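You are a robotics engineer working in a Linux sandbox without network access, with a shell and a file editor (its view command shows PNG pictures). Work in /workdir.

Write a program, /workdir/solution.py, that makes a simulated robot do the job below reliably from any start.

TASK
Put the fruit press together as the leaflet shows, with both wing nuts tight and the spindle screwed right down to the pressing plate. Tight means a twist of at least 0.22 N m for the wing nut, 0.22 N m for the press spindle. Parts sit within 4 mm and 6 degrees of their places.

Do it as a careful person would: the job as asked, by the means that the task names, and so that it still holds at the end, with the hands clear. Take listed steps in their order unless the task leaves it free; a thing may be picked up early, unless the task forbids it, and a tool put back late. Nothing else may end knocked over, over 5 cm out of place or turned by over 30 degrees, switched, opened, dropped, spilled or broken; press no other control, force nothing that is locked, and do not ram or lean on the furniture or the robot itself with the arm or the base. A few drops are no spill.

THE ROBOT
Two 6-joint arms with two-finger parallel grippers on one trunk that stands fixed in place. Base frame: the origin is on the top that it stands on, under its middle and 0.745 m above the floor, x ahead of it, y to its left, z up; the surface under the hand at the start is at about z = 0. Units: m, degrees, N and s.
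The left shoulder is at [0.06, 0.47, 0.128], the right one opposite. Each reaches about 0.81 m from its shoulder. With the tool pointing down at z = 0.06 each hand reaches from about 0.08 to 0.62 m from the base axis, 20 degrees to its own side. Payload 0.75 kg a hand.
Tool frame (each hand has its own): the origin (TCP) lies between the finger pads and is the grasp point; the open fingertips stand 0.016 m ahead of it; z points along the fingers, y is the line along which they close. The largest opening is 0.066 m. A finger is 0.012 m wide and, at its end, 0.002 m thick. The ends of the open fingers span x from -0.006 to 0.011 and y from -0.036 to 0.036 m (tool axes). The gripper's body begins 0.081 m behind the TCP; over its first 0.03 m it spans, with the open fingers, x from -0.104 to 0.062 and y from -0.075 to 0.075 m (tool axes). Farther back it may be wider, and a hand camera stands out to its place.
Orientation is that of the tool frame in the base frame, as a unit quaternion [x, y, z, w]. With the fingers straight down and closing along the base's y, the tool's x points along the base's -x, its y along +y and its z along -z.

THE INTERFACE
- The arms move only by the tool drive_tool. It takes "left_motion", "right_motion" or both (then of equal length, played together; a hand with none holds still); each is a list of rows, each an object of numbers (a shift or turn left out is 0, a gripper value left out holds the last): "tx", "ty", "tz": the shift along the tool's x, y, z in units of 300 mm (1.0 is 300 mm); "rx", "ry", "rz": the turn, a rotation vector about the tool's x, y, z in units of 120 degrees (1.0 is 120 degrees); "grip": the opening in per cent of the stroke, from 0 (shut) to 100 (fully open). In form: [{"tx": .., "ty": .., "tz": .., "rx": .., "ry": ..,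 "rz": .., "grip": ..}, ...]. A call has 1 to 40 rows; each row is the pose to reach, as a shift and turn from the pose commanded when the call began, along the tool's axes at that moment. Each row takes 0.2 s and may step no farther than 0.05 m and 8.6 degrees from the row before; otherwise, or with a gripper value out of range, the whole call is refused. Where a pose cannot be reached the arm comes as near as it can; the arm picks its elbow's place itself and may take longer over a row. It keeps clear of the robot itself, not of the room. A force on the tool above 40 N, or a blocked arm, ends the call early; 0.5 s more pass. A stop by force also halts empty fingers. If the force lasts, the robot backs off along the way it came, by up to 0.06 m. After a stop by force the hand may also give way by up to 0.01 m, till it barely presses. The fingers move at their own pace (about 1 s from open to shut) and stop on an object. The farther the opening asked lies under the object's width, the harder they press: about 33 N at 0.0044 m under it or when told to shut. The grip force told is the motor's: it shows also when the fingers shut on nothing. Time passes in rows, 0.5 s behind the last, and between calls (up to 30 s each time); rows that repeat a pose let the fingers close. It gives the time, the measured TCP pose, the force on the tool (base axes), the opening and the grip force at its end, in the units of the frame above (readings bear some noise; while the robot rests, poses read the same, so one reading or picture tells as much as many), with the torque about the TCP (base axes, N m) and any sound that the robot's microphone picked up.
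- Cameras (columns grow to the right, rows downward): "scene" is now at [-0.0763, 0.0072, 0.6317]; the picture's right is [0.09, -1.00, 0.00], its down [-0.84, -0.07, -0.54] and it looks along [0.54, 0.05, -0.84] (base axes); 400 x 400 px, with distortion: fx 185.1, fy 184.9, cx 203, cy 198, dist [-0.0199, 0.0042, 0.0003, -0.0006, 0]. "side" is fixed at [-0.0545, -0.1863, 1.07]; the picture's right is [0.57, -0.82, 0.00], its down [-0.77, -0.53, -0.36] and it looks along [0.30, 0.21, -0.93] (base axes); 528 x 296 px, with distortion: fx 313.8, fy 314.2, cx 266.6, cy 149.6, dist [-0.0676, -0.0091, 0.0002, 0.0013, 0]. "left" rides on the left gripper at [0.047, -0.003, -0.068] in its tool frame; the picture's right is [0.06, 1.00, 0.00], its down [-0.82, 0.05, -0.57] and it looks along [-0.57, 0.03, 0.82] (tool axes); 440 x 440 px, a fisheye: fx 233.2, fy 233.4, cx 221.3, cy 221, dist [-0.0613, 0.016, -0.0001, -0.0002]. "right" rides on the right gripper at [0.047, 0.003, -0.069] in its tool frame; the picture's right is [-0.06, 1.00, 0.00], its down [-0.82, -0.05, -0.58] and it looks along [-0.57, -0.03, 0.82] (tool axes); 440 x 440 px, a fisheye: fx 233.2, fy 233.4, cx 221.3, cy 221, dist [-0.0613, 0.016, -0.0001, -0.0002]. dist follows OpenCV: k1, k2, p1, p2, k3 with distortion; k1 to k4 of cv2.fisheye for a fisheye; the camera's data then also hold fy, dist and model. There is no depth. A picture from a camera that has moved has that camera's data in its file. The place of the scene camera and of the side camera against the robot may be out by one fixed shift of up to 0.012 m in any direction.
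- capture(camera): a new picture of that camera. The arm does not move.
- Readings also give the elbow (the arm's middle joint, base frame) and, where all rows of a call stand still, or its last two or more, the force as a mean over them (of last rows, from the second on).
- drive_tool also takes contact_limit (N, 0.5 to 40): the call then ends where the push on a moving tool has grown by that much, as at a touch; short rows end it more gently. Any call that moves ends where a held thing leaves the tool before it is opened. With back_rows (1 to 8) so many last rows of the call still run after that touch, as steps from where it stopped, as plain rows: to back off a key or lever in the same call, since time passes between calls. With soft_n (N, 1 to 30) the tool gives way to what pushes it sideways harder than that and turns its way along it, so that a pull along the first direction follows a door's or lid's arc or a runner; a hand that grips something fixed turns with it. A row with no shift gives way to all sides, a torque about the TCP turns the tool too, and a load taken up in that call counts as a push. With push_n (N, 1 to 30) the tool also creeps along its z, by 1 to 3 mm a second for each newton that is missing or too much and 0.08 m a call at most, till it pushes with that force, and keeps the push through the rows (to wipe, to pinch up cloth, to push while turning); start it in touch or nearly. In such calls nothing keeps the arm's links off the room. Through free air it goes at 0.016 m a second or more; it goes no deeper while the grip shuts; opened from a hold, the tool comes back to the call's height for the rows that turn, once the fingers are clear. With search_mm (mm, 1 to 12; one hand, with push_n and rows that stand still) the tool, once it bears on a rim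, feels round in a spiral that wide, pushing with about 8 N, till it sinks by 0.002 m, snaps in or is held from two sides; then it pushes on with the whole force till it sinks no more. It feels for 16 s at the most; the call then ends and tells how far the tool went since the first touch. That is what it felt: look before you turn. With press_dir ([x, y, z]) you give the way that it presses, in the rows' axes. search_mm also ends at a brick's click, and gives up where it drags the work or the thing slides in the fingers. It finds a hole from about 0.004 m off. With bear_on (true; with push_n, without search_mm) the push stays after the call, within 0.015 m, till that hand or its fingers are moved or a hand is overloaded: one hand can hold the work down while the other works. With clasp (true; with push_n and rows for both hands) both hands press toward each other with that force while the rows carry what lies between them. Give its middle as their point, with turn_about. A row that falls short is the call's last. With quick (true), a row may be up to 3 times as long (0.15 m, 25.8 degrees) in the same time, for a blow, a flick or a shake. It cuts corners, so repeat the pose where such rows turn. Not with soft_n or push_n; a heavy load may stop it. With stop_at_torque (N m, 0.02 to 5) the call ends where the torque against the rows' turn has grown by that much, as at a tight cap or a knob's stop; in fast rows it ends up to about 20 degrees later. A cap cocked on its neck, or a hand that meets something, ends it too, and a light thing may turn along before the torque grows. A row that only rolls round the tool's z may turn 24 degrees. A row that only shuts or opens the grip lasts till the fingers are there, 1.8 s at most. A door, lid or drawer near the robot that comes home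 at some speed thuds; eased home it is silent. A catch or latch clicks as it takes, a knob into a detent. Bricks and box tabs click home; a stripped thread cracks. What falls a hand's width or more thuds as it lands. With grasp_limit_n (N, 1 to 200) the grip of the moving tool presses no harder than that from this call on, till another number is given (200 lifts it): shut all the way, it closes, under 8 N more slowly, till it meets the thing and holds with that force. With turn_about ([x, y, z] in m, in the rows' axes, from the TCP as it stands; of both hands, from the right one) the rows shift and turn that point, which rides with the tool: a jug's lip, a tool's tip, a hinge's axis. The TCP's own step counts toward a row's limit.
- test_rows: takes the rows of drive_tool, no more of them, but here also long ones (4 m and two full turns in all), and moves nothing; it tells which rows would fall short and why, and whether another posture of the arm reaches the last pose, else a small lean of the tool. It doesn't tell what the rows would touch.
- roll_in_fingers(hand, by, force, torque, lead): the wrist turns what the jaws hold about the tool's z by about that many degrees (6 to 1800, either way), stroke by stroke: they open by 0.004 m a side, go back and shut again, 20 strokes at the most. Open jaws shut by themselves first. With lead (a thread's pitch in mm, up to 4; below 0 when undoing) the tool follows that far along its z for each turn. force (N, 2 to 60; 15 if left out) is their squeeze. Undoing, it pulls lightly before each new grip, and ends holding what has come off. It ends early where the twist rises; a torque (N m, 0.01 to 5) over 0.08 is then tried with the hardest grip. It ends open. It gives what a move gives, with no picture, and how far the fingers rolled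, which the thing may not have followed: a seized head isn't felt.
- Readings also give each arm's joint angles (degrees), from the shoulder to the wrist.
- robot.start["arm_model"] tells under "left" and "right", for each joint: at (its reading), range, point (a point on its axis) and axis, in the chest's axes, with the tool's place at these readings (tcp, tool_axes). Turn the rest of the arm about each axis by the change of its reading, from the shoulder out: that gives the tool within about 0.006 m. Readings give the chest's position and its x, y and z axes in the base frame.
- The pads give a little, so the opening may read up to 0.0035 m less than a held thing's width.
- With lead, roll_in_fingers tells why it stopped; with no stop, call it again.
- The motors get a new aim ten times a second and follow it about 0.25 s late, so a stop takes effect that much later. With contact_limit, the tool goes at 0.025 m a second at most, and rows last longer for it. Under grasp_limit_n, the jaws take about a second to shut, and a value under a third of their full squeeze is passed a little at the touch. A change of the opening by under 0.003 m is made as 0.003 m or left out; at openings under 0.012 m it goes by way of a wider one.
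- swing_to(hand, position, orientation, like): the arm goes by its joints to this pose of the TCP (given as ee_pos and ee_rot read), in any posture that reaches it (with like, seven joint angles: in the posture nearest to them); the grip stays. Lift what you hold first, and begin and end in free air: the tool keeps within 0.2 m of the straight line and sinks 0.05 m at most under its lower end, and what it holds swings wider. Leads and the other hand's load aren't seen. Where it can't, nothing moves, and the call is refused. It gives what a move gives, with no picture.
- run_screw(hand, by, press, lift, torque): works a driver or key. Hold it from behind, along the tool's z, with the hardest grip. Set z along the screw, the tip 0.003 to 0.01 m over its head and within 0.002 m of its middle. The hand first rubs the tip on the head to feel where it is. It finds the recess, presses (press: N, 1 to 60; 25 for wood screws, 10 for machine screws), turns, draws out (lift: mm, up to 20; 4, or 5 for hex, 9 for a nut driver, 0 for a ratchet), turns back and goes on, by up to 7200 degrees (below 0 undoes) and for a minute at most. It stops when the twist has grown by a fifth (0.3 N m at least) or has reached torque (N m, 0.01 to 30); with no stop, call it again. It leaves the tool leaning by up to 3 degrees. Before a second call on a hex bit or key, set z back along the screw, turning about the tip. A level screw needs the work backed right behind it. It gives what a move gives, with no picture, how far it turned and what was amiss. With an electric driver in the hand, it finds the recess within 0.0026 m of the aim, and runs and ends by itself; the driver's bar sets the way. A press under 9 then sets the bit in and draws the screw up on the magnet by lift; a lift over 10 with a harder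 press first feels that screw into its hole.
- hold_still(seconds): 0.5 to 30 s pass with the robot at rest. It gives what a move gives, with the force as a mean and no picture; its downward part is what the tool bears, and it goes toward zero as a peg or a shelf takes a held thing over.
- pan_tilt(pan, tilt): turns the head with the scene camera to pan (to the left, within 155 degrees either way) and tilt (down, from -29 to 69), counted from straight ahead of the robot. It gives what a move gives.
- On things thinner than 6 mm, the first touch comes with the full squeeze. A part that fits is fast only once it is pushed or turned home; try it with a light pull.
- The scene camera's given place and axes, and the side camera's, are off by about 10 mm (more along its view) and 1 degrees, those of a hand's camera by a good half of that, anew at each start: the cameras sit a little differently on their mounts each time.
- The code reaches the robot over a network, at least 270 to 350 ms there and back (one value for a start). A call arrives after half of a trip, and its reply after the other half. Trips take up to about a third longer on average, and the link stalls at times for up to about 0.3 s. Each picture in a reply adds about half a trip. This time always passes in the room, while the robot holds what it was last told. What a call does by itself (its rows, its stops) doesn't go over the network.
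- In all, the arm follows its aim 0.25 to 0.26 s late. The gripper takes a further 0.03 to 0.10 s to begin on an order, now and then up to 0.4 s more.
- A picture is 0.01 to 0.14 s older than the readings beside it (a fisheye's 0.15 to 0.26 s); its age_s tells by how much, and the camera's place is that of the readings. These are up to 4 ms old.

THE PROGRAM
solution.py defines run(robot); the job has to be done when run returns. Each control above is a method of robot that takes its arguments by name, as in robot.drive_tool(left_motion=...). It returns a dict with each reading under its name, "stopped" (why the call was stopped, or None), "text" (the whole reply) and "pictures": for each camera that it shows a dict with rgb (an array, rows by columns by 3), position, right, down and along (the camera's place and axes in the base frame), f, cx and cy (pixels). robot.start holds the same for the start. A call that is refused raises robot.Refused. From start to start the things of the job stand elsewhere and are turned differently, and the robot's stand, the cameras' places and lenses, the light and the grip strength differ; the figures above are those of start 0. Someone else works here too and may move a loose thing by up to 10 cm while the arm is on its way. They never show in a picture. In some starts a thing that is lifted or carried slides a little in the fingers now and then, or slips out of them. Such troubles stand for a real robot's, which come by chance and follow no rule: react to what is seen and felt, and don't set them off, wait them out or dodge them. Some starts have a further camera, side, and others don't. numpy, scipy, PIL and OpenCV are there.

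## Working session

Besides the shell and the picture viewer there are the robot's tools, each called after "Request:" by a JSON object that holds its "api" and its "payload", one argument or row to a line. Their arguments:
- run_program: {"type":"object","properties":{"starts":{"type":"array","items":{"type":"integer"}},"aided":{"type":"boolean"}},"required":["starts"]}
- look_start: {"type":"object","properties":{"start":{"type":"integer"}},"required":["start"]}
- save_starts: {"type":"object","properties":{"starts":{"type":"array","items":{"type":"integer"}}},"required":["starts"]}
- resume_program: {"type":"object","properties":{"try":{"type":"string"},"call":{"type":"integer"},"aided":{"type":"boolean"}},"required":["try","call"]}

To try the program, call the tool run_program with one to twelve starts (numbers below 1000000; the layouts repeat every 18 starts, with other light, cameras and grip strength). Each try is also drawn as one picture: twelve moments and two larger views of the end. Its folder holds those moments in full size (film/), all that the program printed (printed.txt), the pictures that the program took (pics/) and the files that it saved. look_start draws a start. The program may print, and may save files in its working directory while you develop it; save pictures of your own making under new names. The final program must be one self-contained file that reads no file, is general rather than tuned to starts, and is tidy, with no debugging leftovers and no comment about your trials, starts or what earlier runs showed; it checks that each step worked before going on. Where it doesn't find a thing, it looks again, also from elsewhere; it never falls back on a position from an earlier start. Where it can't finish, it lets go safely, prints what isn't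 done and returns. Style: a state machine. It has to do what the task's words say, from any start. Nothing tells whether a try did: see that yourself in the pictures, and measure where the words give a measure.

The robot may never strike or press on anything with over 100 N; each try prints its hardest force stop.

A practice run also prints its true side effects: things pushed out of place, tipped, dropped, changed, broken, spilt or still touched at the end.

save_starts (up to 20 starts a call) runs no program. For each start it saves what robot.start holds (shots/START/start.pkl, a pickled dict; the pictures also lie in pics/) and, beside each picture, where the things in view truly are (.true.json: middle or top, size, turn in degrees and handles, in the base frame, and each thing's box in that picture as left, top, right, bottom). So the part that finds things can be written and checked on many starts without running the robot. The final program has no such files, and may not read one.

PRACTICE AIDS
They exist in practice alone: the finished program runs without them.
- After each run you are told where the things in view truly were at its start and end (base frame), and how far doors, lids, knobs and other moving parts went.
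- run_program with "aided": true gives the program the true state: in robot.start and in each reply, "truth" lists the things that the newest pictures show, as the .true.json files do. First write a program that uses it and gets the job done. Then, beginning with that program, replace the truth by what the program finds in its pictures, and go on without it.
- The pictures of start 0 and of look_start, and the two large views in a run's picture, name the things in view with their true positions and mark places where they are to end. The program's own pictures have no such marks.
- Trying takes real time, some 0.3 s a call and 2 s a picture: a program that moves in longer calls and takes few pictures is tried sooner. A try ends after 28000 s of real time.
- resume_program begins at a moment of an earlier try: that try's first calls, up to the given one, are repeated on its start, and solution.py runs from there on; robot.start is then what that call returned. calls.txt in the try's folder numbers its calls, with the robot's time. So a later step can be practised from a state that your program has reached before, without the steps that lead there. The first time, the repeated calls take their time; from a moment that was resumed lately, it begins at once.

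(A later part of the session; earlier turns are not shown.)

View /workdir/v/a.png

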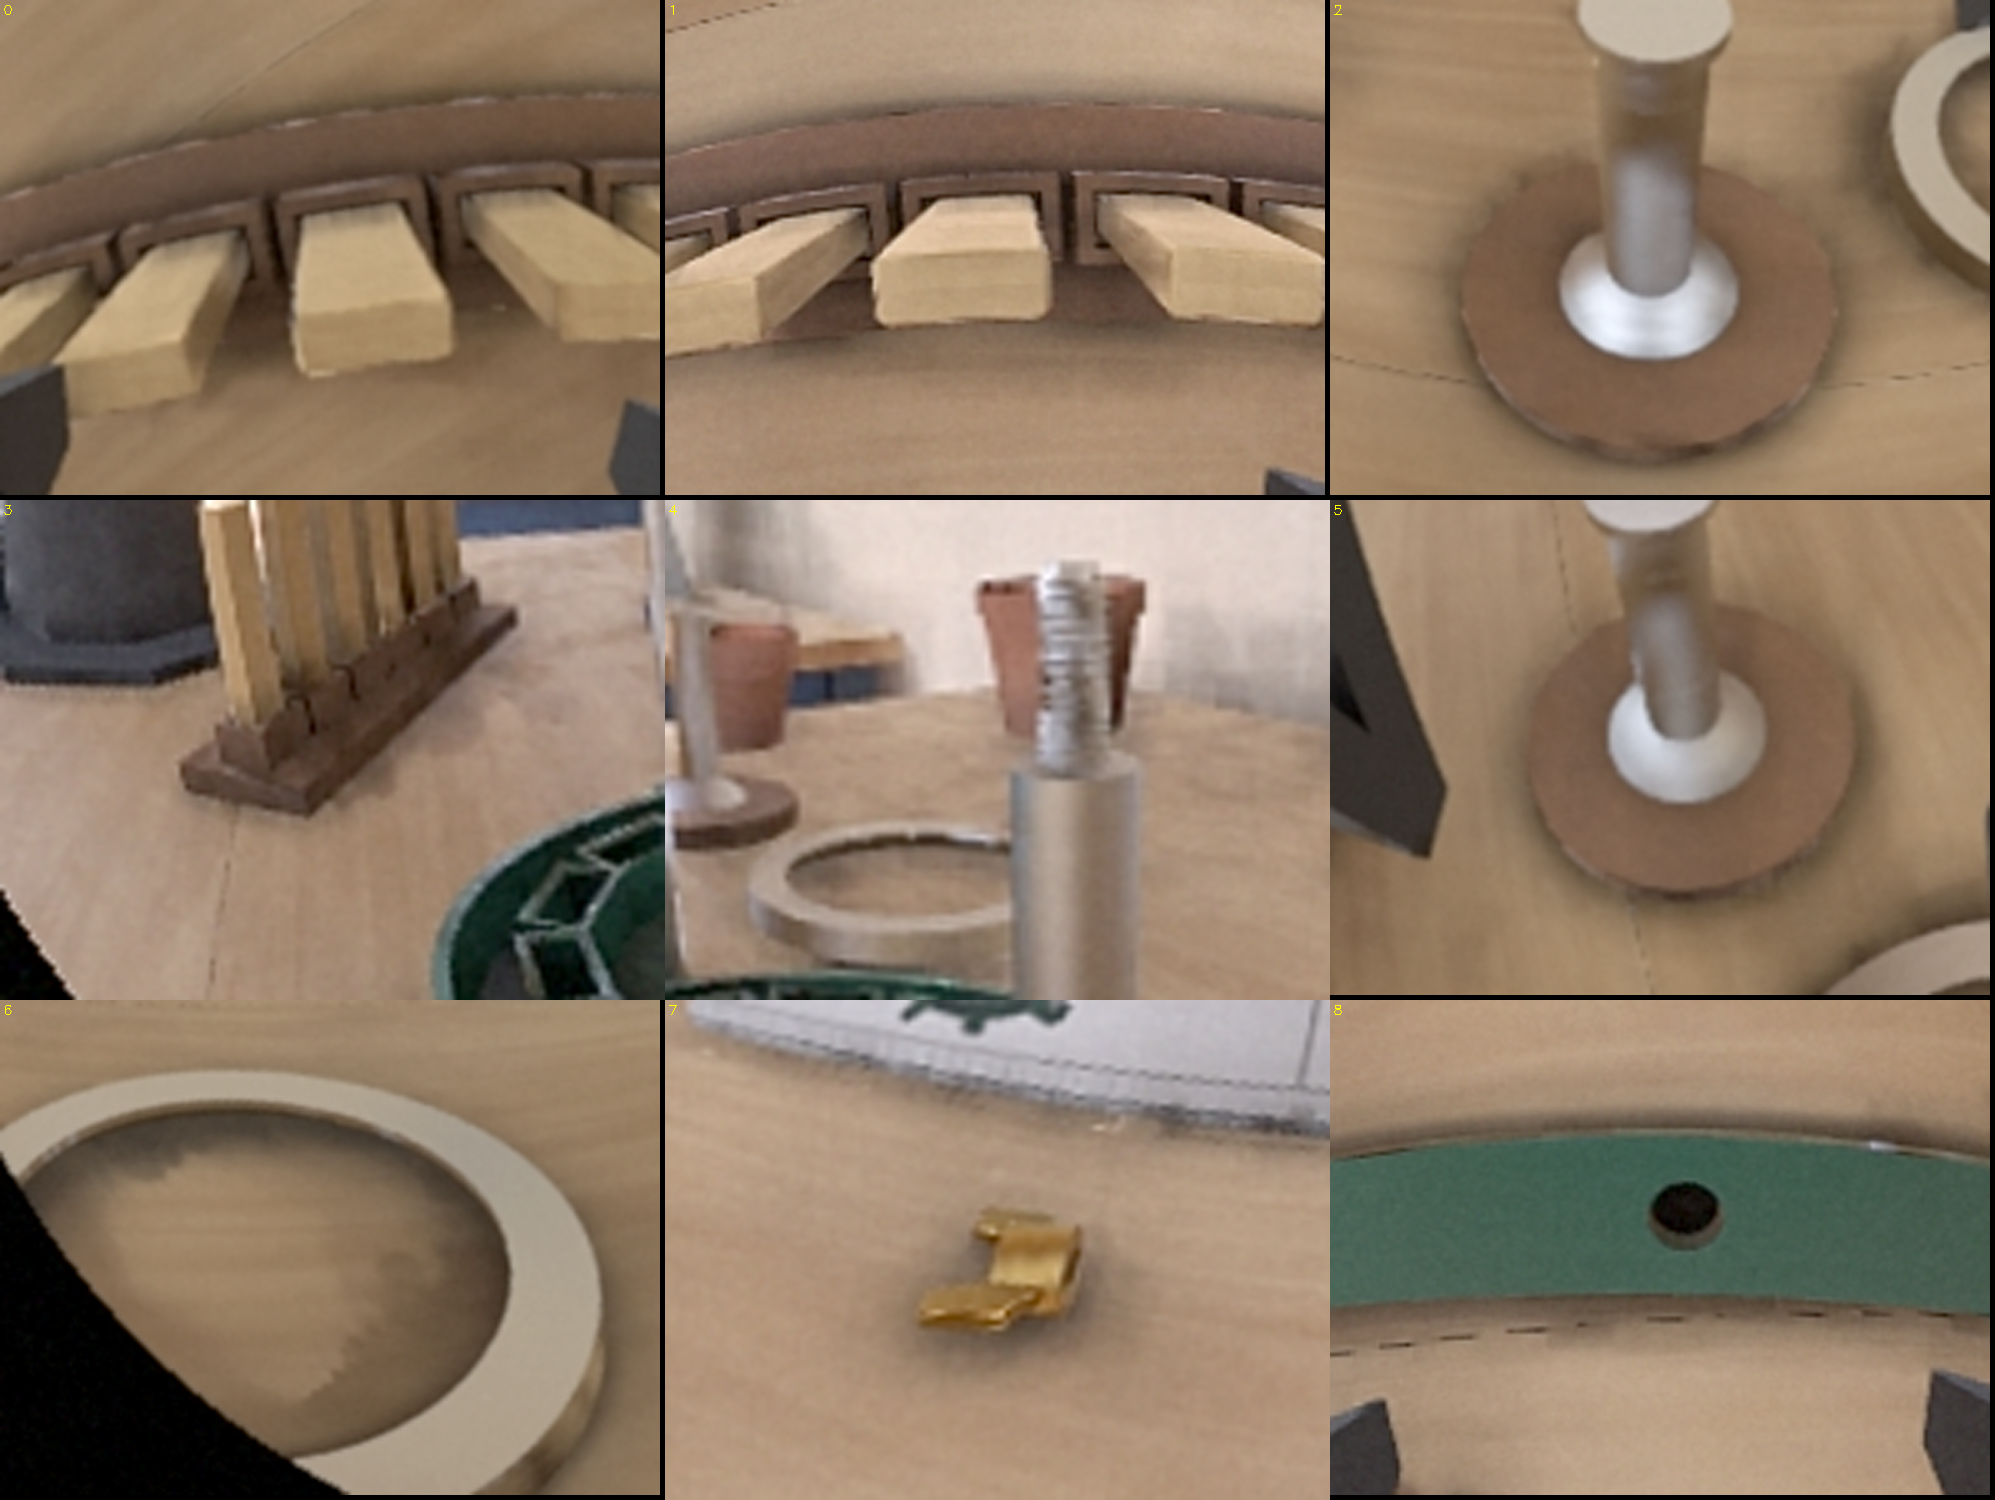

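```bash
cd /workdir && ls && wc -l dev/* tools/*.py && cat dev/lib0.py
```

```text
dev
pics
runs
shots
solution.py
start0
tools
v
   25 dev/e1.py
   51 dev/e2.py
  165 dev/lib0.py
  114 dev/mesh0.py
   61 tools/bfit.py
   40 tools/fing.py
   30 tools/geo.py
   21 tools/mont.py
   10 tools/sh.py
   38 tools/truecam.py
    6 tools/up.py
  561 total
import time, os, sys, pickle
import numpy as np, cv2
from scipy.spatial.transform import Rotation as Rot

def unit(v):
    v = np.asarray(v, float); return v / np.linalg.norm(v)
def rot(axis, deg):
    return Rot.from_rotvec(unit(axis) * np.radians(deg)).as_matrix()
X, Y, Z = np.eye(3)
def pose(R=np.eye(3), p=(0, 0, 0)):
    T = np.eye(4); T[:3, :3] = R; T[:3, 3] = p; return T
def inv(T):
    return pose(T[:3, :3].T, -T[:3, :3].T @ T[:3, 3])
def apply(T, P):
    return np.asarray(P) @ T[:3, :3].T + T[:3, 3]
def rotvec(R):
    return Rot.from_matrix(R).as_rotvec()
def gap(A, B):
    return np.linalg.norm(A[:3, 3] - B[:3, 3]), np.degrees(np.linalg.norm(rotvec(A[:3, :3].T @ B[:3, :3])))
def blend(A, B, s):
    return pose(A[:3, :3] @ Rot.from_rotvec(s * rotvec(A[:3, :3].T @ B[:3, :3])).as_matrix(), A[:3, 3] + s * (B[:3, 3] - A[:3, 3]))
def tool_frame(z, x_hint):
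    z = unit(z); y = unit(np.cross(z, x_hint)); return np.c_[np.cross(y, z), y, z]
DOWN = np.diag([-1., 1., -1.])
M_TOOL = np.array([[0, 0, 1.], [0, 1, 0], [-1, 0, 0]])
L1, A1, L2, L3 = 0.30587, 11.23, 0.300, 0.1997
LIM = np.array([[-175, 175], [-104, 70], [2, 178], [-175, 175], [-105, 126], [-175, 175.]])

class Kin:
    def __init__(s, hand):
        s.sg = -1 if hand == 'left' else 1
        s.sh = np.array([0.06, -0.47 * s.sg, 0.128])
    def fk(s, q):
        R = rot(Z, s.sg * q[0])
        e = s.sh + R @ rot(Y, q[1] + A1) @ Z * L1
        R = R @ rot(Y, q[1] + q[2] - 90)
        w = e + R @ X * L2
        R = R @ rot(X, s.sg * q[3]) @ rot(Y, q[4]) @ rot(X, s.sg * q[5])
        return pose(R @ M_TOOL, w + R @ X * L3)
    def ik(s, T, flip=False):
        w = T[:3, 3] - L3 * T[:3, 2] - s.sh
        az = np.degrees(np.arctan2(w[1], w[0])); r = np.hypot(w[0], w[1]); d = np.linalg.norm(w)
        if d >= L1 + L2: return None
        bend = np.degrees(np.arccos((d * d - L1 * L1 - L2 * L2) / (2 * L1 * L2)))
        a = np.degrees(np.arctan2(r, w[2]) - np.arccos((L1 * L1 + d * d - L2 * L2) / (2 * L1 * d)))
        q2, q3 = a - A1, bend + A1
        W = (rot(Z, az) @ rot(Y, q2 + q3 - 90)).T @ T[:3, :3] @ M_TOOL.T
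        a, b, c = Rot.from_matrix(W).as_euler('XYX', degrees=True)
        if flip != (abs(a) > 90): a, b, c = (a + 360) % 360 - 180, -b, (c + 360) % 360 - 180
        return np.array([s.sg * az, q2, q3, s.sg * a, b, s.sg * c])
    def jac(s, q):
        T = s.fk(q); J = np.zeros((6, 6))
        for i in range(6):
            U = s.fk(q + 0.01 * np.eye(6)[i])
            J[:, i] = np.r_[U[:3, 3] - T[:3, 3], rotvec(U[:3, :3] @ T[:3, :3].T)] / np.radians(0.01)
        return J
    def ok(s, q, m=3):
        return q is not None and np.all(q > LIM[:, 0] + m) and np.all(q < LIM[:, 1] - m)

LOG = open('log.txt', 'a') if os.path.exists('printed.txt') else sys.stdout
def log(*a):
    with np.printoptions(precision=4, suppress=True, linewidth=200):
        print(*a, file=LOG, flush=True)

class Arm:
    def __init__(s, robot, hand):
        s.robot, s.hand, s.kin = robot, hand, Kin(hand)
        s.read(robot.start); s.cmd = s.T.copy(); s.shots = []
    def read(s, r):
        h = s.hand
        if h + '_ee_pos' not in r: return r
        s.r = r
        s.q = np.delete(np.array(r[h + '_joint angles'], float), 2)
        s.T = pose(Rot.from_quat(r[h + '_ee_rot']).as_matrix(), r[h + '_ee_pos'])
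        s.F = np.array(r.get(h + '_mean force', r[h + '_wrist_force'])); s.M = np.array(r[h + '_ft_torque'])
        s.open = r[h + '_opening']; s.gf = r[h + '_grip_force']
        return r
    def rows(s, Ts, grip=None, **kw):
        out = []
        for T in Ts:
            D = inv(s.cmd) @ T
            v = np.r_[D[:3, 3] / 0.3, np.degrees(rotvec(D[:3, :3])) / 120]
            row = dict(zip(('tx', 'ty', 'tz', 'rx', 'ry', 'rz'), map(float, v)))
            if grip is not None: row['grip'] = float(np.clip(grip / 0.066 * 100, 0, 100))
            out.append(row)
        r = s.read(s.robot.drive_tool(**{s.hand + '_motion': out}, **kw))
        s.cmd = s.T.copy() if r['stopped'] else Ts[-1].copy()
        if r['stopped']: log('STOP', s.hand, r['stopped'])
        return r
    def follow(s, Ts, **kw):
        while Ts:
            n = 0
            while n < min(40, len(Ts)) and gap(s.cmd, Ts[n])[1] < 170: n += 1
            r = s.rows(Ts[:n], **kw); Ts = Ts[n:]
            if r['stopped']: break
        return r
    def line(s, T, step=0.03, astep=7, hold=0, **kw):
        d, a = gap(s.cmd, T); n = int(max(d / step, a / astep)) + 1
        return s.follow([blend(s.cmd, T, (i + 1) / n) for i in range(n)] + [T] * hold, **kw)
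    def joints(s, T, hold=0, **kw):
        q0, q1 = s.kin.ik(s.cmd), s.kin.ik(T)
        if not s.kin.ok(q1): log('unreachable', T[:3, 3], q1); return None
        if q0 is None: q0 = s.q
        n = 1
        while True:
            Ts = [s.cmd] + [s.kin.fk(q0 + (q1 - q0) * (i + 1) / n) for i in range(n)]
            g = np.array([gap(a, b) for a, b in zip(Ts, Ts[1:])])
            if g[:, 0].max() < 0.04 and g[:, 1].max() < 8: break
            n += 1
        return s.follow(Ts[1:] + [T] * hold, **kw)
    def shot(s, tag=''):
        r = s.robot.capture(camera=s.hand); p = r['pictures'][s.hand]
        s.shots.append(dict(pic=p, T=s.T.copy(), q=s.q.copy(), cmd=s.cmd.copy(), tag=tag, open=s.open, truth=r.get('truth'), hand=s.hand))
        return p
    def state(s, tag=''):
        D = s.T @ inv(s.cmd)
        log(tag, s.hand, 't', s.r['clock'], 'p', s.T[:3, 3], 'off', (s.T[:3, 3] - s.cmd[:3, 3]) * 1000, 'roff', np.degrees(rotvec(D[:3, :3])).round(1), 'F', s.F, 'M', s.M, 'open', s.open, s.gf, 'q', s.q)

class Cam:
    def __init__(s, p, T=None):
        s.p = p; s.rgb = p['rgb']
        s.T = pose(Rot.from_matrix(np.c_[p['right'], p['down'], p['along']]).as_matrix(), p['position']) if T is None else T
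        s.f = np.array([p['f'], p.get('fy', p['f'])]); s.c = np.array([p['cx'], p['cy']], float)
        s.k = np.array(p['dist'], float); s.fish = p['model'] == 'fisheye'
    def proj_c(s, P):
        P = np.asarray(P, float); k = s.k
        if s.fish:
            r = np.hypot(P[..., 0], P[..., 1]) + 1e-12; t = np.arctan2(r, P[..., 2]); t2 = t * t
            d = t * (1 + t2 * (k[0] + t2 * (k[1] + t2 * (k[2] + t2 * k[3]))))
            return P[..., :2] * (d / r)[..., None] * s.f + s.c
        x, y = P[..., 0] / P[..., 2], P[..., 1] / P[..., 2]; r2 = x * x + y * y
        g = 1 + r2 * (k[0] + r2 * (k[1] + r2 * k[4]))
        return np.stack([x * g + 2 * k[2] * x * y + k[3] * (r2 + 2 * x * x), y * g + k[2] * (r2 + 2 * y * y) + 2 * k[3] * x * y], -1) * s.f + s.c
    def proj(s, P):
        return s.proj_c(apply(inv(s.T), P))
    def ray_c(s, uv):
        m = (np.asarray(uv, float) - s.c) / s.f; k = s.k
        if s.fish:
            d = np.hypot(m[..., 0], m[..., 1]) + 1e-12; t = d.copy()
            for _ in range(10):
                t2 = t * t; t = d / (1 + t2 * (k[0] + t2 * (k[1] + t2 * (k[2] + t2 * k[3]))))
            return np.concatenate([m * (np.sin(t) / d)[..., None], np.cos(t)[..., None]], -1)
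        v = np.concatenate([m, np.ones_like(m[..., :1])], -1)
        for _ in range(12):
            v[..., :2] += m - (s.proj_c(v) - s.c) / s.f
        return v / np.linalg.norm(v, axis=-1, keepdims=True)
    def ray(s, uv):
        return s.ray_c(uv) @ s.T[:3, :3].T
    def on_z(s, uv, z):
        d = s.ray(uv); o = s.T[:3, 3]
        return o + d * ((z - o[2]) / d[..., 2])[..., None]
def triangulate(obs):
    A = np.zeros((3, 3)); b = np.zeros(3)
    for c, uv in obs:
        d = c.ray(uv); P = np.eye(3) - np.outer(d, d); A += P; b += P @ c.T[:3, 3]
    return np.linalg.solve(A, b)
def sample(img, uv):
    uv = np.asarray(uv, np.float32); sh = uv.shape[:-1]; u = uv.reshape(-1, sh[-1], 2)
    return cv2.remap(img, u[..., 0], u[..., 1], cv2.INTER_LINEAR).reshape(sh + img.shape[2:])

def aim(arm, p, pitch=0, yaw=0, lean=0, az=None):
    """TCP at p; pitch>0 tilts fingers away from shoulder; yaw relative to the reach direction"""
    p = np.array(p, float); d = p - arm.kin.sh
    if az is None: az = np.degrees(np.arctan2(d[1], d[0]))
    return pose(rot(Z, az) @ rot(Y, -pitch) @ rot(X, lean) @ rot(Z, yaw) @ DOWN, p)
```

```bash
cd /workdir && cat dev/mesh0.py && cat tools/geo.py tools/bfit.py tools/fing.py tools/sh.py tools/mont.py
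```

```text
def se3(v):
    return pose(Rot.from_rotvec(v[3:6]).as_matrix(), v[:3])
def lathe(profile, n=48):
    a = np.arange(n) * 2 * np.pi / n
    return np.array([np.c_[r * np.cos(a), r * np.sin(a), np.full(n, z)] for r, z in profile])
def rod(r, z0, z1, n=24):
    return lathe([(0, z0), (r, z0), (r, z1), (0, z1)], n)
def prism(poly, z0, z1):
    p = np.array(poly, float); c = np.tile(p.mean(0), (len(p), 1))
    return np.array([np.c_[q, np.full(len(p), z)] for q, z in ((c, z0), (p, z0), (p, z1), (c, z1))])
def rect(a, b):
    return np.array([[a, b], [-a, b], [-a, -b], [a, -b]]) / 2
def box(a, b, z0, z1):
    return prism(rect(a, b), z0, z1)
def frame(levels):
    return np.array([np.c_[rect(a, b), np.full(4, z)] for a, b, z in levels])

class Mesh:
    """Solids, each a closed grid of rings (counter-clockwise, profile outward then up then inward)."""
    def __init__(s, solids):
        A, B, N1, N2, tri, part = [], [], [], [], [], []
        for k, G in enumerate(solids):
            a, b = G, np.roll(G, -1, 1); d, c = np.roll(a, -1, 0), np.roll(b, -1, 0)
            n = np.cross(c - a, d - b); area = np.linalg.norm(n, axis=-1, keepdims=True); n = n / (area + 1e-15)
            for p, q, m in ((a, b, np.roll(n, 1, 0)), (d, a, np.roll(n, 1, 1))):
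                A.append(p.reshape(-1, 3)); B.append(q.reshape(-1, 3)); N1.append(n.reshape(-1, 3)); N2.append(m.reshape(-1, 3)); part.append(np.full(len(A[-1]), k))
            tri += [np.stack([a, b, c], -2).reshape(-1, 3, 3), np.stack([a, c, d], -2).reshape(-1, 3, 3)]
        A, B, N1, N2, tri, part = map(np.concatenate, (A, B, N1, N2, tri, part))
        s.allA, s.allB = A, B
        keep = (np.linalg.norm(B - A, axis=1) > 1e-6) & (np.einsum('ij,ij->i', np.cross(N1, N2), B - A) > 1e-9)
        s.idx = np.flatnonzero(keep)
        s.A, s.B, s.N1, s.N2, s.part = A[keep], B[keep], N1[keep], N2[keep], part[keep]
        s.sharp = np.einsum('ij,ij->i', s.N1, s.N2) < 0.8
        n = np.cross(tri[:, 1] - tri[:, 0], tri[:, 2] - tri[:, 0]); keep = np.linalg.norm(n, axis=1) > 1e-12
        s.tri, s.tn = tri[keep], n[keep]
    def depth(s, eye, P):
        """Share of the way from eye to each point at which the first face is met (inf for none)."""
        t = s.tri - eye; h = np.einsum('ij,ij->i', s.tn, t[:, 0]); f = h < 0
        t, h, n, D = t[f].astype(np.float32), h[f].astype(np.float32), s.tn[f].astype(np.float32), (P - eye).astype(np.float32)
        hit = np.ones((len(D), len(t)), bool)
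        for i in range(3):
            hit &= D @ np.cross(t[:, i], t[:, (i + 1) % 3]).T <= 0
        i, j = np.nonzero(hit); out = np.full(len(D), np.inf)
        np.minimum.at(out, i, h[j] / np.minimum(np.einsum('ij,ij->i', D[i], n[j]), -1e-20))
        return out
    def edges(s, eye, spacing=0.015):
        d = eye - s.A; dist = np.linalg.norm(d, axis=1)
        c1, c2 = np.einsum('ij,ij->i', d, s.N1) / dist, np.einsum('ij,ij->i', d, s.N2) / dist
        sil = (c1 > 0) != (c2 > 0)
        e = np.flatnonzero(sil | (s.sharp & (c1 > 0) & (c2 > 0)))
        L = np.linalg.norm(np.cross(s.B[e] - s.A[e], d[e]), axis=1) / dist[e] ** 2 / spacing
        cum = np.r_[0, np.cumsum(L)]; u = np.arange(0.5, cum[-1]); k = np.searchsorted(cum, u) - 1
        t = (u - cum[k]) / L[k]; e = e[k]
        P = s.A[e] + t[:, None] * (s.B[e] - s.A[e])
        ok = s.depth(eye, P + 1e-4 * (s.N1[e] + s.N2[e])) > 0.998
        e, t, P = e[ok], t[ok], P[ok]
        D = s.B[e] - s.A[e]; D /= np.linalg.norm(D, axis=1, keepdims=True)
        return dict(P=P, D=D, sil=sil[e], e=e, t=t, part=s.part[e], out=s.N1[e] + s.N2[e], N1=s.N1[e], N2=s.N2[e], c1=c1[e], c2=c2[e])

def prep(c):
    if not hasattr(c, 'img'):
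        c.img = cv2.GaussianBlur(c.rgb.astype(np.float32), (0, 0), 0.6)
        v, u = np.indices(c.rgb.shape[:2])
        c.valid = (np.hypot(u - c.c[0], v - c.c[1]) < 232).astype(np.uint8) if c.fish else np.ones(u.shape, np.uint8)
        c.valid[[0, -1]] = 0; c.valid[:, [0, -1]] = 0
    return c
def normals(c, T, E):
    P = apply(T, E['P']); uv = c.proj_c(P)
    t = c.proj_c(P + 1e-4 * E['D'] @ T[:3, :3].T) - uv; t /= np.linalg.norm(t, axis=1, keepdims=True) + 1e-12
    n = np.c_[t[:, 1], -t[:, 0]]
    o = c.proj_c(P + 1e-4 * E['out'] @ T[:3, :3].T) - uv
    return uv, n * np.where(np.sum(n * o, 1) < 0, -1, 1)[:, None]
def measure(c, uv, n, cue, reach, K=4):
    """Edge candidates along each normal: offsets and strengths. cue: colour that is higher inside (0: any)."""
    s = np.arange(-reach - 1.25, reach + 1.3, 0.5)
    g = uv[:, None] + s[None, :, None] * n[:, None]; t = np.c_[-n[:, 1], n[:, 0]][:, None]
    I = (sample(c.img, g) + sample(c.img, g + t) + sample(c.img, g - t)) / 3
    ok = sample(c.valid.astype(np.float32), g) > 0.99
    d = I[:, :-3] - I[:, 3:]; level = (I[:, :-3] + I[:, 3:]).mean(2) / 2 + 25; ok = ok[:, :-3] & ok[:, 3:]; s = s[:-3] + 0.75
    r = np.where(cue.any(1)[:, None], np.einsum('nsc,nc->ns', d, cue), np.linalg.norm(d, axis=2) / 1.73)
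    a, b, e = r[:, :-2], r[:, 1:-1], r[:, 2:]
    peak = (b > a) & (b >= e) & (b > 0) & ok[:, :-2] & ok[:, 2:]
    pos = s[1:-1] + 0.25 * (a - e) / np.minimum(a - 2 * b + e, -1e-6)
    q = (b / level[:, 1:-1]) ** 2; q = np.where(peak, q / (q + 0.07 ** 2), 0)
    k = np.argsort(-q, 1)[:, :K]
    return np.take_along_axis(pos, k, 1), np.take_along_axis(q, k, 1), ok[:, len(s) // 2]
def soft(off, q, pred, sigma, floor=0.08):
    w = q * np.exp(-0.5 * ((off - pred[:, None]) / sigma) ** 2); m = w.sum(1)
    return (w * np.clip(off, -99, 99)).sum(1) / (m + 1e-12), m / (m + floor)
def solve(views, x, prior, stages=((12, 5), (6, 2.5), (3, 1.2), (2, 0.8)), h=1e-5):
    """views: functions of x -> (cam, edges E, function x -> points in the camera frame)."""
    x = np.array(x, float)
    for reach, sigma in stages:
        data = []
        for v in views:
            c, T, E, pts = v(x)
            if len(E['P']) == 0: continue
            uv, n = normals(c, T, E); off, q, ok = measure(prep(c), uv, n, E['cue'], reach)
            data.append((c, pts, uv, n, off, q, E.get('w', np.ones(len(uv))), ok))
        f = lambda x: np.concatenate([np.sum((c.proj_c(pts(x)) - uv) * n, 1) for c, pts, uv, n, *_ in data])
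        off, q, W, ok = (np.concatenate([d[i] for d in data]) for i in (4, 5, 6, 7))
        f0, p0, x0 = f(x), prior(x), x.copy()
        J = np.stack([(f(x + h * e) - f0) / h for e in np.eye(len(x))], 1); Jp = np.stack([(prior(x + h * e) - p0) / h for e in np.eye(len(x))], 1)
        for it in range(8):
            pred = f0 + J @ (x - x0); mu, w = soft(off, q, pred, sigma * (1 if it < 4 else 0.7))
            w = w * W / (1.0 + sigma) ** 2
            H = (J.T * w) @ J + Jp.T @ Jp
            x = x + np.linalg.solve(H, (J.T * w) @ (mu - pred) - Jp.T @ (p0 + Jp @ (x - x0)))
    mu, w = soft(off, q, f0 + J @ (x - x0), 0.7, 0.3)
    sc, i = [], 0
    for d in data:
        k = len(d[2]); sc.append((w[i:i + k] * W[i:i + k]).sum() / max((ok[i:i + k] * W[i:i + k]).sum(), 1)); i += k
    return x, np.array(sc), np.linalg.inv(H)
import sys; sys.path.insert(0,'/workdir/tools'); sys.path.insert(0,'/workdir/dev')
from sh import load, mont
from lib0 import *
exec(open('/workdir/dev/mesh0.py').read())
from scipy.optimize import least_squares
G=dict(R=.090,Ri=.087,H=.040,H0=.012,Rs=.0625,sa=.031,sb=.018,sai=.027,sbi=.014,Hs=.040,floor=.02,post=.104,pr=.007,ph=.150,sr=.004,sh=.176,lug=.114,lw=.022,lz=.02,sp=.108,spr=.006,spz=.026)
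def base(g):
    S=[lathe([(0,g['H0']),(g['R'],g['H0']),(g['R'],g['H']),(g['Ri'],g['H']),(g['Ri'],g['floor']),(0,g['floor'])],72)]
    for k in range(12):
        f=frame([(g['sb'],g['sa'],g['floor']-.001),(g['sb'],g['sa'],g['Hs']),(g['sbi'],g['sai'],g['Hs']),(g['sbi'],g['sai'],g['floor']-.001)])
        S.append((f+[g['Rs'],0,0])@rot(Z,30*k).T)
    for sg in(1,-1):
        S.append(rod(g['pr'],g['lz']-.001,g['ph'])+[0,sg*g['post'],0]); S.append(rod(g['sr'],g['ph']-.001,g['sh'])+[0,sg*g['post'],0])
        S.append(box(g['lw'],g['lug']-.088,g['H0'],g['lz'])+[0,sg*(g['lug']+.088)/2,0])
    S.append(rod(g['spr'],.088,g['sp'])@rot(Y,-90).T+[0,0,g['spz']])
    return S
def draw(c,objs,k=3,crop=None,gam=.65):
    im=(255*(c.rgb/255.)**gam).astype(np.uint8)[...,::-1]; im=cv2.resize(im,None,fx=k,fy=k,interpolation=cv2.INTER_CUBIC)
    for m,T in objs:
        E=m.edges(apply(inv(T),c.T[:3,3]),.012); u=(c.proj(apply(T,E['P']))+.5)*k-.5
        for p,sl in zip(u,E['sil']):
            if np.all(abs(p)<5000): cv2.circle(im,tuple(int(v*8) for v in p),8,(0,0,255) if sl else (255,128,0),-1,cv2.LINE_AA,3)
    if crop: l,t,r,b=crop; im=im[int(t*k):int(b*k),int(l*k):int(r*k)]
    return im
def fingermask(rgb):
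    pass
if __name__=='__main__':
    S=load(4); m=Mesh(base(G)); T=pose(rot(Z,-2),(.311,.061,0))
    t=time.time(); E=m.edges(np.array([0,.02,.2])); print(time.time()-t,len(E['P']),len(m.tri))
    mont([draw(Cam(S[i]['pic']),[(m,T)],2,(0,0,440,300)) for i in (5,6,12,41)],'/workdir/v/a.png',2,1)
from fing import *
XF=pickle.load(open('/workdir/tools/fing.pkl','rb'))[0]; FF=XF[:15].reshape(5,3)
MOUNT0={'left':NOM['left']@se3(XF[15:21]),'right':NOM['right']@se3(XF[21:27])}
def finger_mask(c,M,op):
    prep(c); t=np.linspace(0,1,12)[:,None]
    for sg in(1,-1):
        V=FF*[1,sg,1]+[0,sg*op/2,0]
        up=c.proj_c(apply(inv(M),V[0]+t*.85*(V[2]-V[0]))); inner=c.proj_c(apply(inv(M),V[1]+t*(V[3]-V[1])))
        poly=np.r_[up[::-1],inner,[[inner[-1,0],460],[220+sg*400,460],[220+sg*400,up[-1,1]-25]]].astype(np.int32)
        cv2.fillPoly(c.valid,[poly],0); cv2.polylines(c.valid,[poly],True,0,5)
def shot(s,M=None):
    M=MOUNT0[s['hand']] if M is None else M
    c=Cam(s['pic'],s['T']@M); finger_mask(c,M,s['open']); c.s=s; c.M=M; return c
GREEN=np.array([-.75,1,0])
def base_edges(m,eye,c=None,spacing=.015):
    E=m.edges(eye,spacing); P=E['P']
    free=E['sil']&~np.isfinite(m.depth(eye,P+7e-4*E['out']))
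    top1,top2=E['N1'][:,2]>.9,E['N2'][:,2]>.9; top=(top1&(E['c1']>0))|(top2&(E['c2']>0))
    steel=np.isin(E['part'],(13,14,16,17))
    E['out']=np.where(top[:,None],np.where(top1[:,None],E['N2'],E['N1']),E['out'])
    E['cue']=np.where(steel[:,None],0,np.where(free[:,None],GREEN,[0,1,0.]))
    E['w']=np.where(steel,1.,np.where(free,1.,np.where(top,.5,0))); E['free']=free&~steel
    return pick(E,E['w']>0)
def pick(E,k): return {a:b[k] for a,b in E.items()}
def coarse(c,T,E,span=.03,step=.003):
    prep(c); uv,n=normals(c,T,E); g=np.arange(-span,span+1e-9,step); best=(-1,)
    im=cv2.GaussianBlur(c.img@E['cue'][0].astype(np.float32),(0,0),2); gx,gy=[cv2.Sobel(im,cv2.CV_32F,a,1-a)*c.valid for a in(1,0)]
    d=np.stack(np.meshgrid(g,g,[0]),-1).reshape(-1,1,3); U=c.proj_c(apply(T,E['P']+d))
    sc=np.tanh(-(sample(gx,U)*n[:,0]+sample(gy,U)*n[:,1])/30).sum(1)
    return d[sc.argmax(),0]
if __name__=='__main__':
    S4,S5=load(4),load(5)
    C=[shot(S4[i]) for i in(4,5,6,7,8,9,10,11,12,13,41,42)]+[shot(S5[i]) for i in(0,10,19,20,21,22,24,25,6,7)]
    g=dict(G); m=Mesh(base(g)); B=pose(rot(Z,-2),(.311,.061,0)); Ts=[]
    for c in C:
        T0=inv(c.T)@B; E=base_edges(m,inv(T0)[:3,3]); d=coarse(c,T0,pick(E,E['free']))
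        def v(x):
            T=T0@se3(x); E=base_edges(m,inv(T)[:3,3])
            if only: E=pick(E,E['free'])
            return c,T,E,lambda x:apply(T0@se3(x),E['P'])
        pr=lambda x:x/np.array([.02]*3+[.04]*3)
        only=True; x,sc,_=solve([v],np.r_[d,0,0,0],pr,((14,6),(8,3),(4,2)))
        only=False; x,sc,_=solve([v],x,pr,((4,2),(3,1.2)))
        Ts.append(T0@se3(x)); log(c.s['hand'],sc.round(2),(x[:3]*1e3).round(1),np.degrees(x[3:]).round(1))
    keys=[k for k in g if k not in('R','H')]
    for rep in range(3):
        g0=np.array([g[k] for k in keys]); m0=Mesh(base(g)); dA=[];dB=[]
        for k in keys:
            m1=Mesh(base({**g,k:g[k]+1e-5})); dA.append((m1.allA-m0.allA)/1e-5); dB.append((m1.allB-m0.allB)/1e-5)
        dA,dB=np.array(dA),np.array(dB); n=len(keys)
        def mk(i):
            def v(x):
                T=Ts[i]@se3(x[n+6*i:n+6*i+6]); E=base_edges(m0,inv(T)[:3,3]); e=m0.idx[E['e']]
                dP=dA[:,e]*(1-E['t'])[:,None]+dB[:,e]*E['t'][:,None]; P0=E['P']; E['P']=P0+np.tensordot(x[:n],dP,1)
                return C[i],T,E,lambda x:apply(Ts[i]@se3(x[n+6*i:n+6*i+6]),P0+np.tensordot(x[:n],dP,1))
            return v
        x,sc,cov=solve([mk(i) for i in range(len(C))],np.zeros(n+6*len(C)),lambda x:x/np.r_[[.003]*n,np.tile([.02]*3+[.04]*3,len(C))],((5,2),(3,1.2)) if rep==0 else((3,1),))
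        g.update(zip(keys,g0+x[:n])); Ts=[T@se3(x[n+6*i:n+6*i+6]) for i,T in enumerate(Ts)]
        log(' '.join('%s=%.1f'%(k,g[k]*1e3) for k in g)); log(sc.round(2))
    pickle.dump((g,Ts),open('/workdir/tools/bfit.pkl','wb')); m=Mesh(base(g))
    mont([draw(C[i],[(m,C[i].T@Ts[i])],2,(0,0,440,260)) for i in (2,3,9,10,15,17)],'/workdir/v/a.png',2,1)
from geo import *
NOM={}
for h in('left','right'):
    Ms=[]
    for i in range(18):
        d=pickle.load(open(f'/workdir/shots/{i}/start.pkl','rb')); T=pose(Rot.from_quat(d[h+'_ee_rot']).as_matrix(),d[h+'_ee_pos']); Ms.append(inv(T)@Cam(d['pictures'][h]).T)
    NOM[h]=pose(Rot.from_matrix([m[:3,:3] for m in Ms]).mean().as_matrix(),np.mean([m[:3,3] for m in Ms],0))
F0=np.array([[6,0,15.5],[-4,0,16],[22,15,-43],[-28,6.8,-55],[17,5,-40]])/1e3
def lines(F,op):
    P=[];D=[];O=[];W=[];C=[]
    for sg in(1,-1):
        V=F*[1,sg,1]+[0,sg*op/2,0]
        for a,b,t,o,w,cue in((0,2,np.linspace(.03,.85,40),(1,sg*.3,.5),1,-1),(0,1,np.linspace(.15,.85,10),(0,-sg,1),1.5,-1),(1,3,np.linspace(.03,.9,50),(-.3,-sg,0),1,-1),(0,4,np.linspace(.1,.9,30),(1,-sg,0),.5,0)):
            P.append(V[a]+t[:,None]*(V[b]-V[a])); D.append(np.tile(unit(V[b]-V[a]),(len(t),1))); O.append(np.tile(o,(len(t),1))); W.append(np.full(len(t),w)); C.append(np.full((len(t),3),cue/3))
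    return dict(P=np.concatenate(P),D=np.concatenate(D),out=np.concatenate(O),w=np.concatenate(W),cue=np.concatenate(C))
SP=np.array([.005]*3+[.01]*3)
def view(c,h,op,k,F=None):
    def pts(x): return apply(inv(NOM[h]@se3(x[k:k+6])),lines(x[:15].reshape(5,3) if F is None else F,op)['P'])
    def v(x): return c,inv(NOM[h]@se3(x[k:k+6])),lines(x[:15].reshape(5,3) if F is None else F,op),pts
    return v
if __name__=='__main__':
    for h in NOM: log(h,NOM[h][:3,3],np.degrees(rotvec(NOM[h][:3,:3])))
    cams=[]
    for i in range(18):
        d=pickle.load(open(f'/workdir/shots/{i}/start.pkl','rb'))
        for h in NOM: cams.append((Cam(d['pictures'][h]),h,d[h+'_opening']))
    x=[F0.ravel()]
    for c,h,op in cams:
        xi,sc,C=solve([view(c,h,op,0,F0)],np.zeros(6),lambda x:x/SP,((36,14),(24,8),(12,5),(6,2.5),(3,1.5)))
        x.append(xi)
    x=np.concatenate(x); S=load(5)
    V=[view(c,h,op,15+6*k) for k,(c,h,op) in enumerate(cams)]+[view(Cam(S[i]['pic']),S[i]['hand'],S[i]['open'],15+6*(i>=10)) for i in(1,2,11,12,13)]
    x,sc,C=solve(V,x,lambda x:np.r_[(x[:15]-F0.ravel())/np.array([.01,.01,.01]*2+[.01,.01,.0005]*3),x[15:]/np.tile(SP,36)],((8,3),(6,2.5),(3,1.2),(2,.8)))
    log((x[:15].reshape(5,3)*1e3).round(1)); log(sc.round(2)); m=x[15:].reshape(-1,6)*([1e3]*3+[57.3]*3); log(m[:8].round(1)); log(m.mean(0),m.std(0),abs(m).max(0))
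    ims=[]
    for k in(0,3,9,11,36,39):
        c,T,E,_=V[k](x); im=draw(c,[],1.5)
        for p in (c.proj_c(apply(T,E['P']))+.5)*1.5-.5: cv2.circle(im,tuple(int(v*8) for v in p),8,(0,0,255),-1,cv2.LINE_AA,3)
        ims.append(im[180:])
    mont(ims,'/workdir/v/a.png',3,1); pickle.dump((x,NOM),open('/workdir/tools/fing.pkl','wb'))
import sys; sys.path.insert(0,'/workdir/dev'); sys.path.insert(0,'/workdir/tools')
import pickle, cv2, numpy as np
from mont import mont
def load(run):
    import glob
    return pickle.load(open(glob.glob(f'/workdir/runs/{run:03d}_*/shots.pkl')[0],'rb'))
if __name__=='__main__':
    a=sys.argv; S=load(int(a[1])); idx=[int(i) for i in a[6].split(',')] if len(a)>6 else range(len(S))
    crop=None if a[5]=='-' else tuple(map(int,a[5].split(',')))
    mont([S[i]['pic']['rgb'][...,::-1].copy() for i in idx],a[2],int(a[3]),float(a[4]),crop,[f"{i} {S[i]['tag']}" for i in idx])
import sys, cv2, numpy as np
def mont(files, dst, cols, k=1.0, crop=None, labels=None):
    ims=[]
    for i,f in enumerate(files):
        im = cv2.imread(f) if isinstance(f,str) else f
        if im is None: continue
        if crop: l,t,r,b=crop; im=im[t:b,l:r]
        im=cv2.resize(im,None,fx=k,fy=k,interpolation=cv2.INTER_CUBIC)
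        lab = labels[i] if labels else (f[-28:] if isinstance(f,str) else str(i))
        cv2.putText(im,lab,(3,14),cv2.FONT_HERSHEY_SIMPLEX,0.45,(0,255,255),1)
        ims.append(im)
    h=max(i.shape[0] for i in ims); w=max(i.shape[1] for i in ims)
    rows=(len(ims)+cols-1)//cols
    out=np.zeros((rows*h,cols*w,3),np.uint8)
    for i,im in enumerate(ims):
        out[(i//cols)*h:(i//cols)*h+im.shape[0],(i%cols)*w:(i%cols)*w+im.shape[1]]=im
    cv2.imwrite(dst,out)
if __name__=='__main__':
    a=sys.argv
    crop=None if a[4]=='-' else tuple(map(int,a[4].split(',')))
    mont(a[5:],a[1],int(a[2]),float(a[3]),crop)
```

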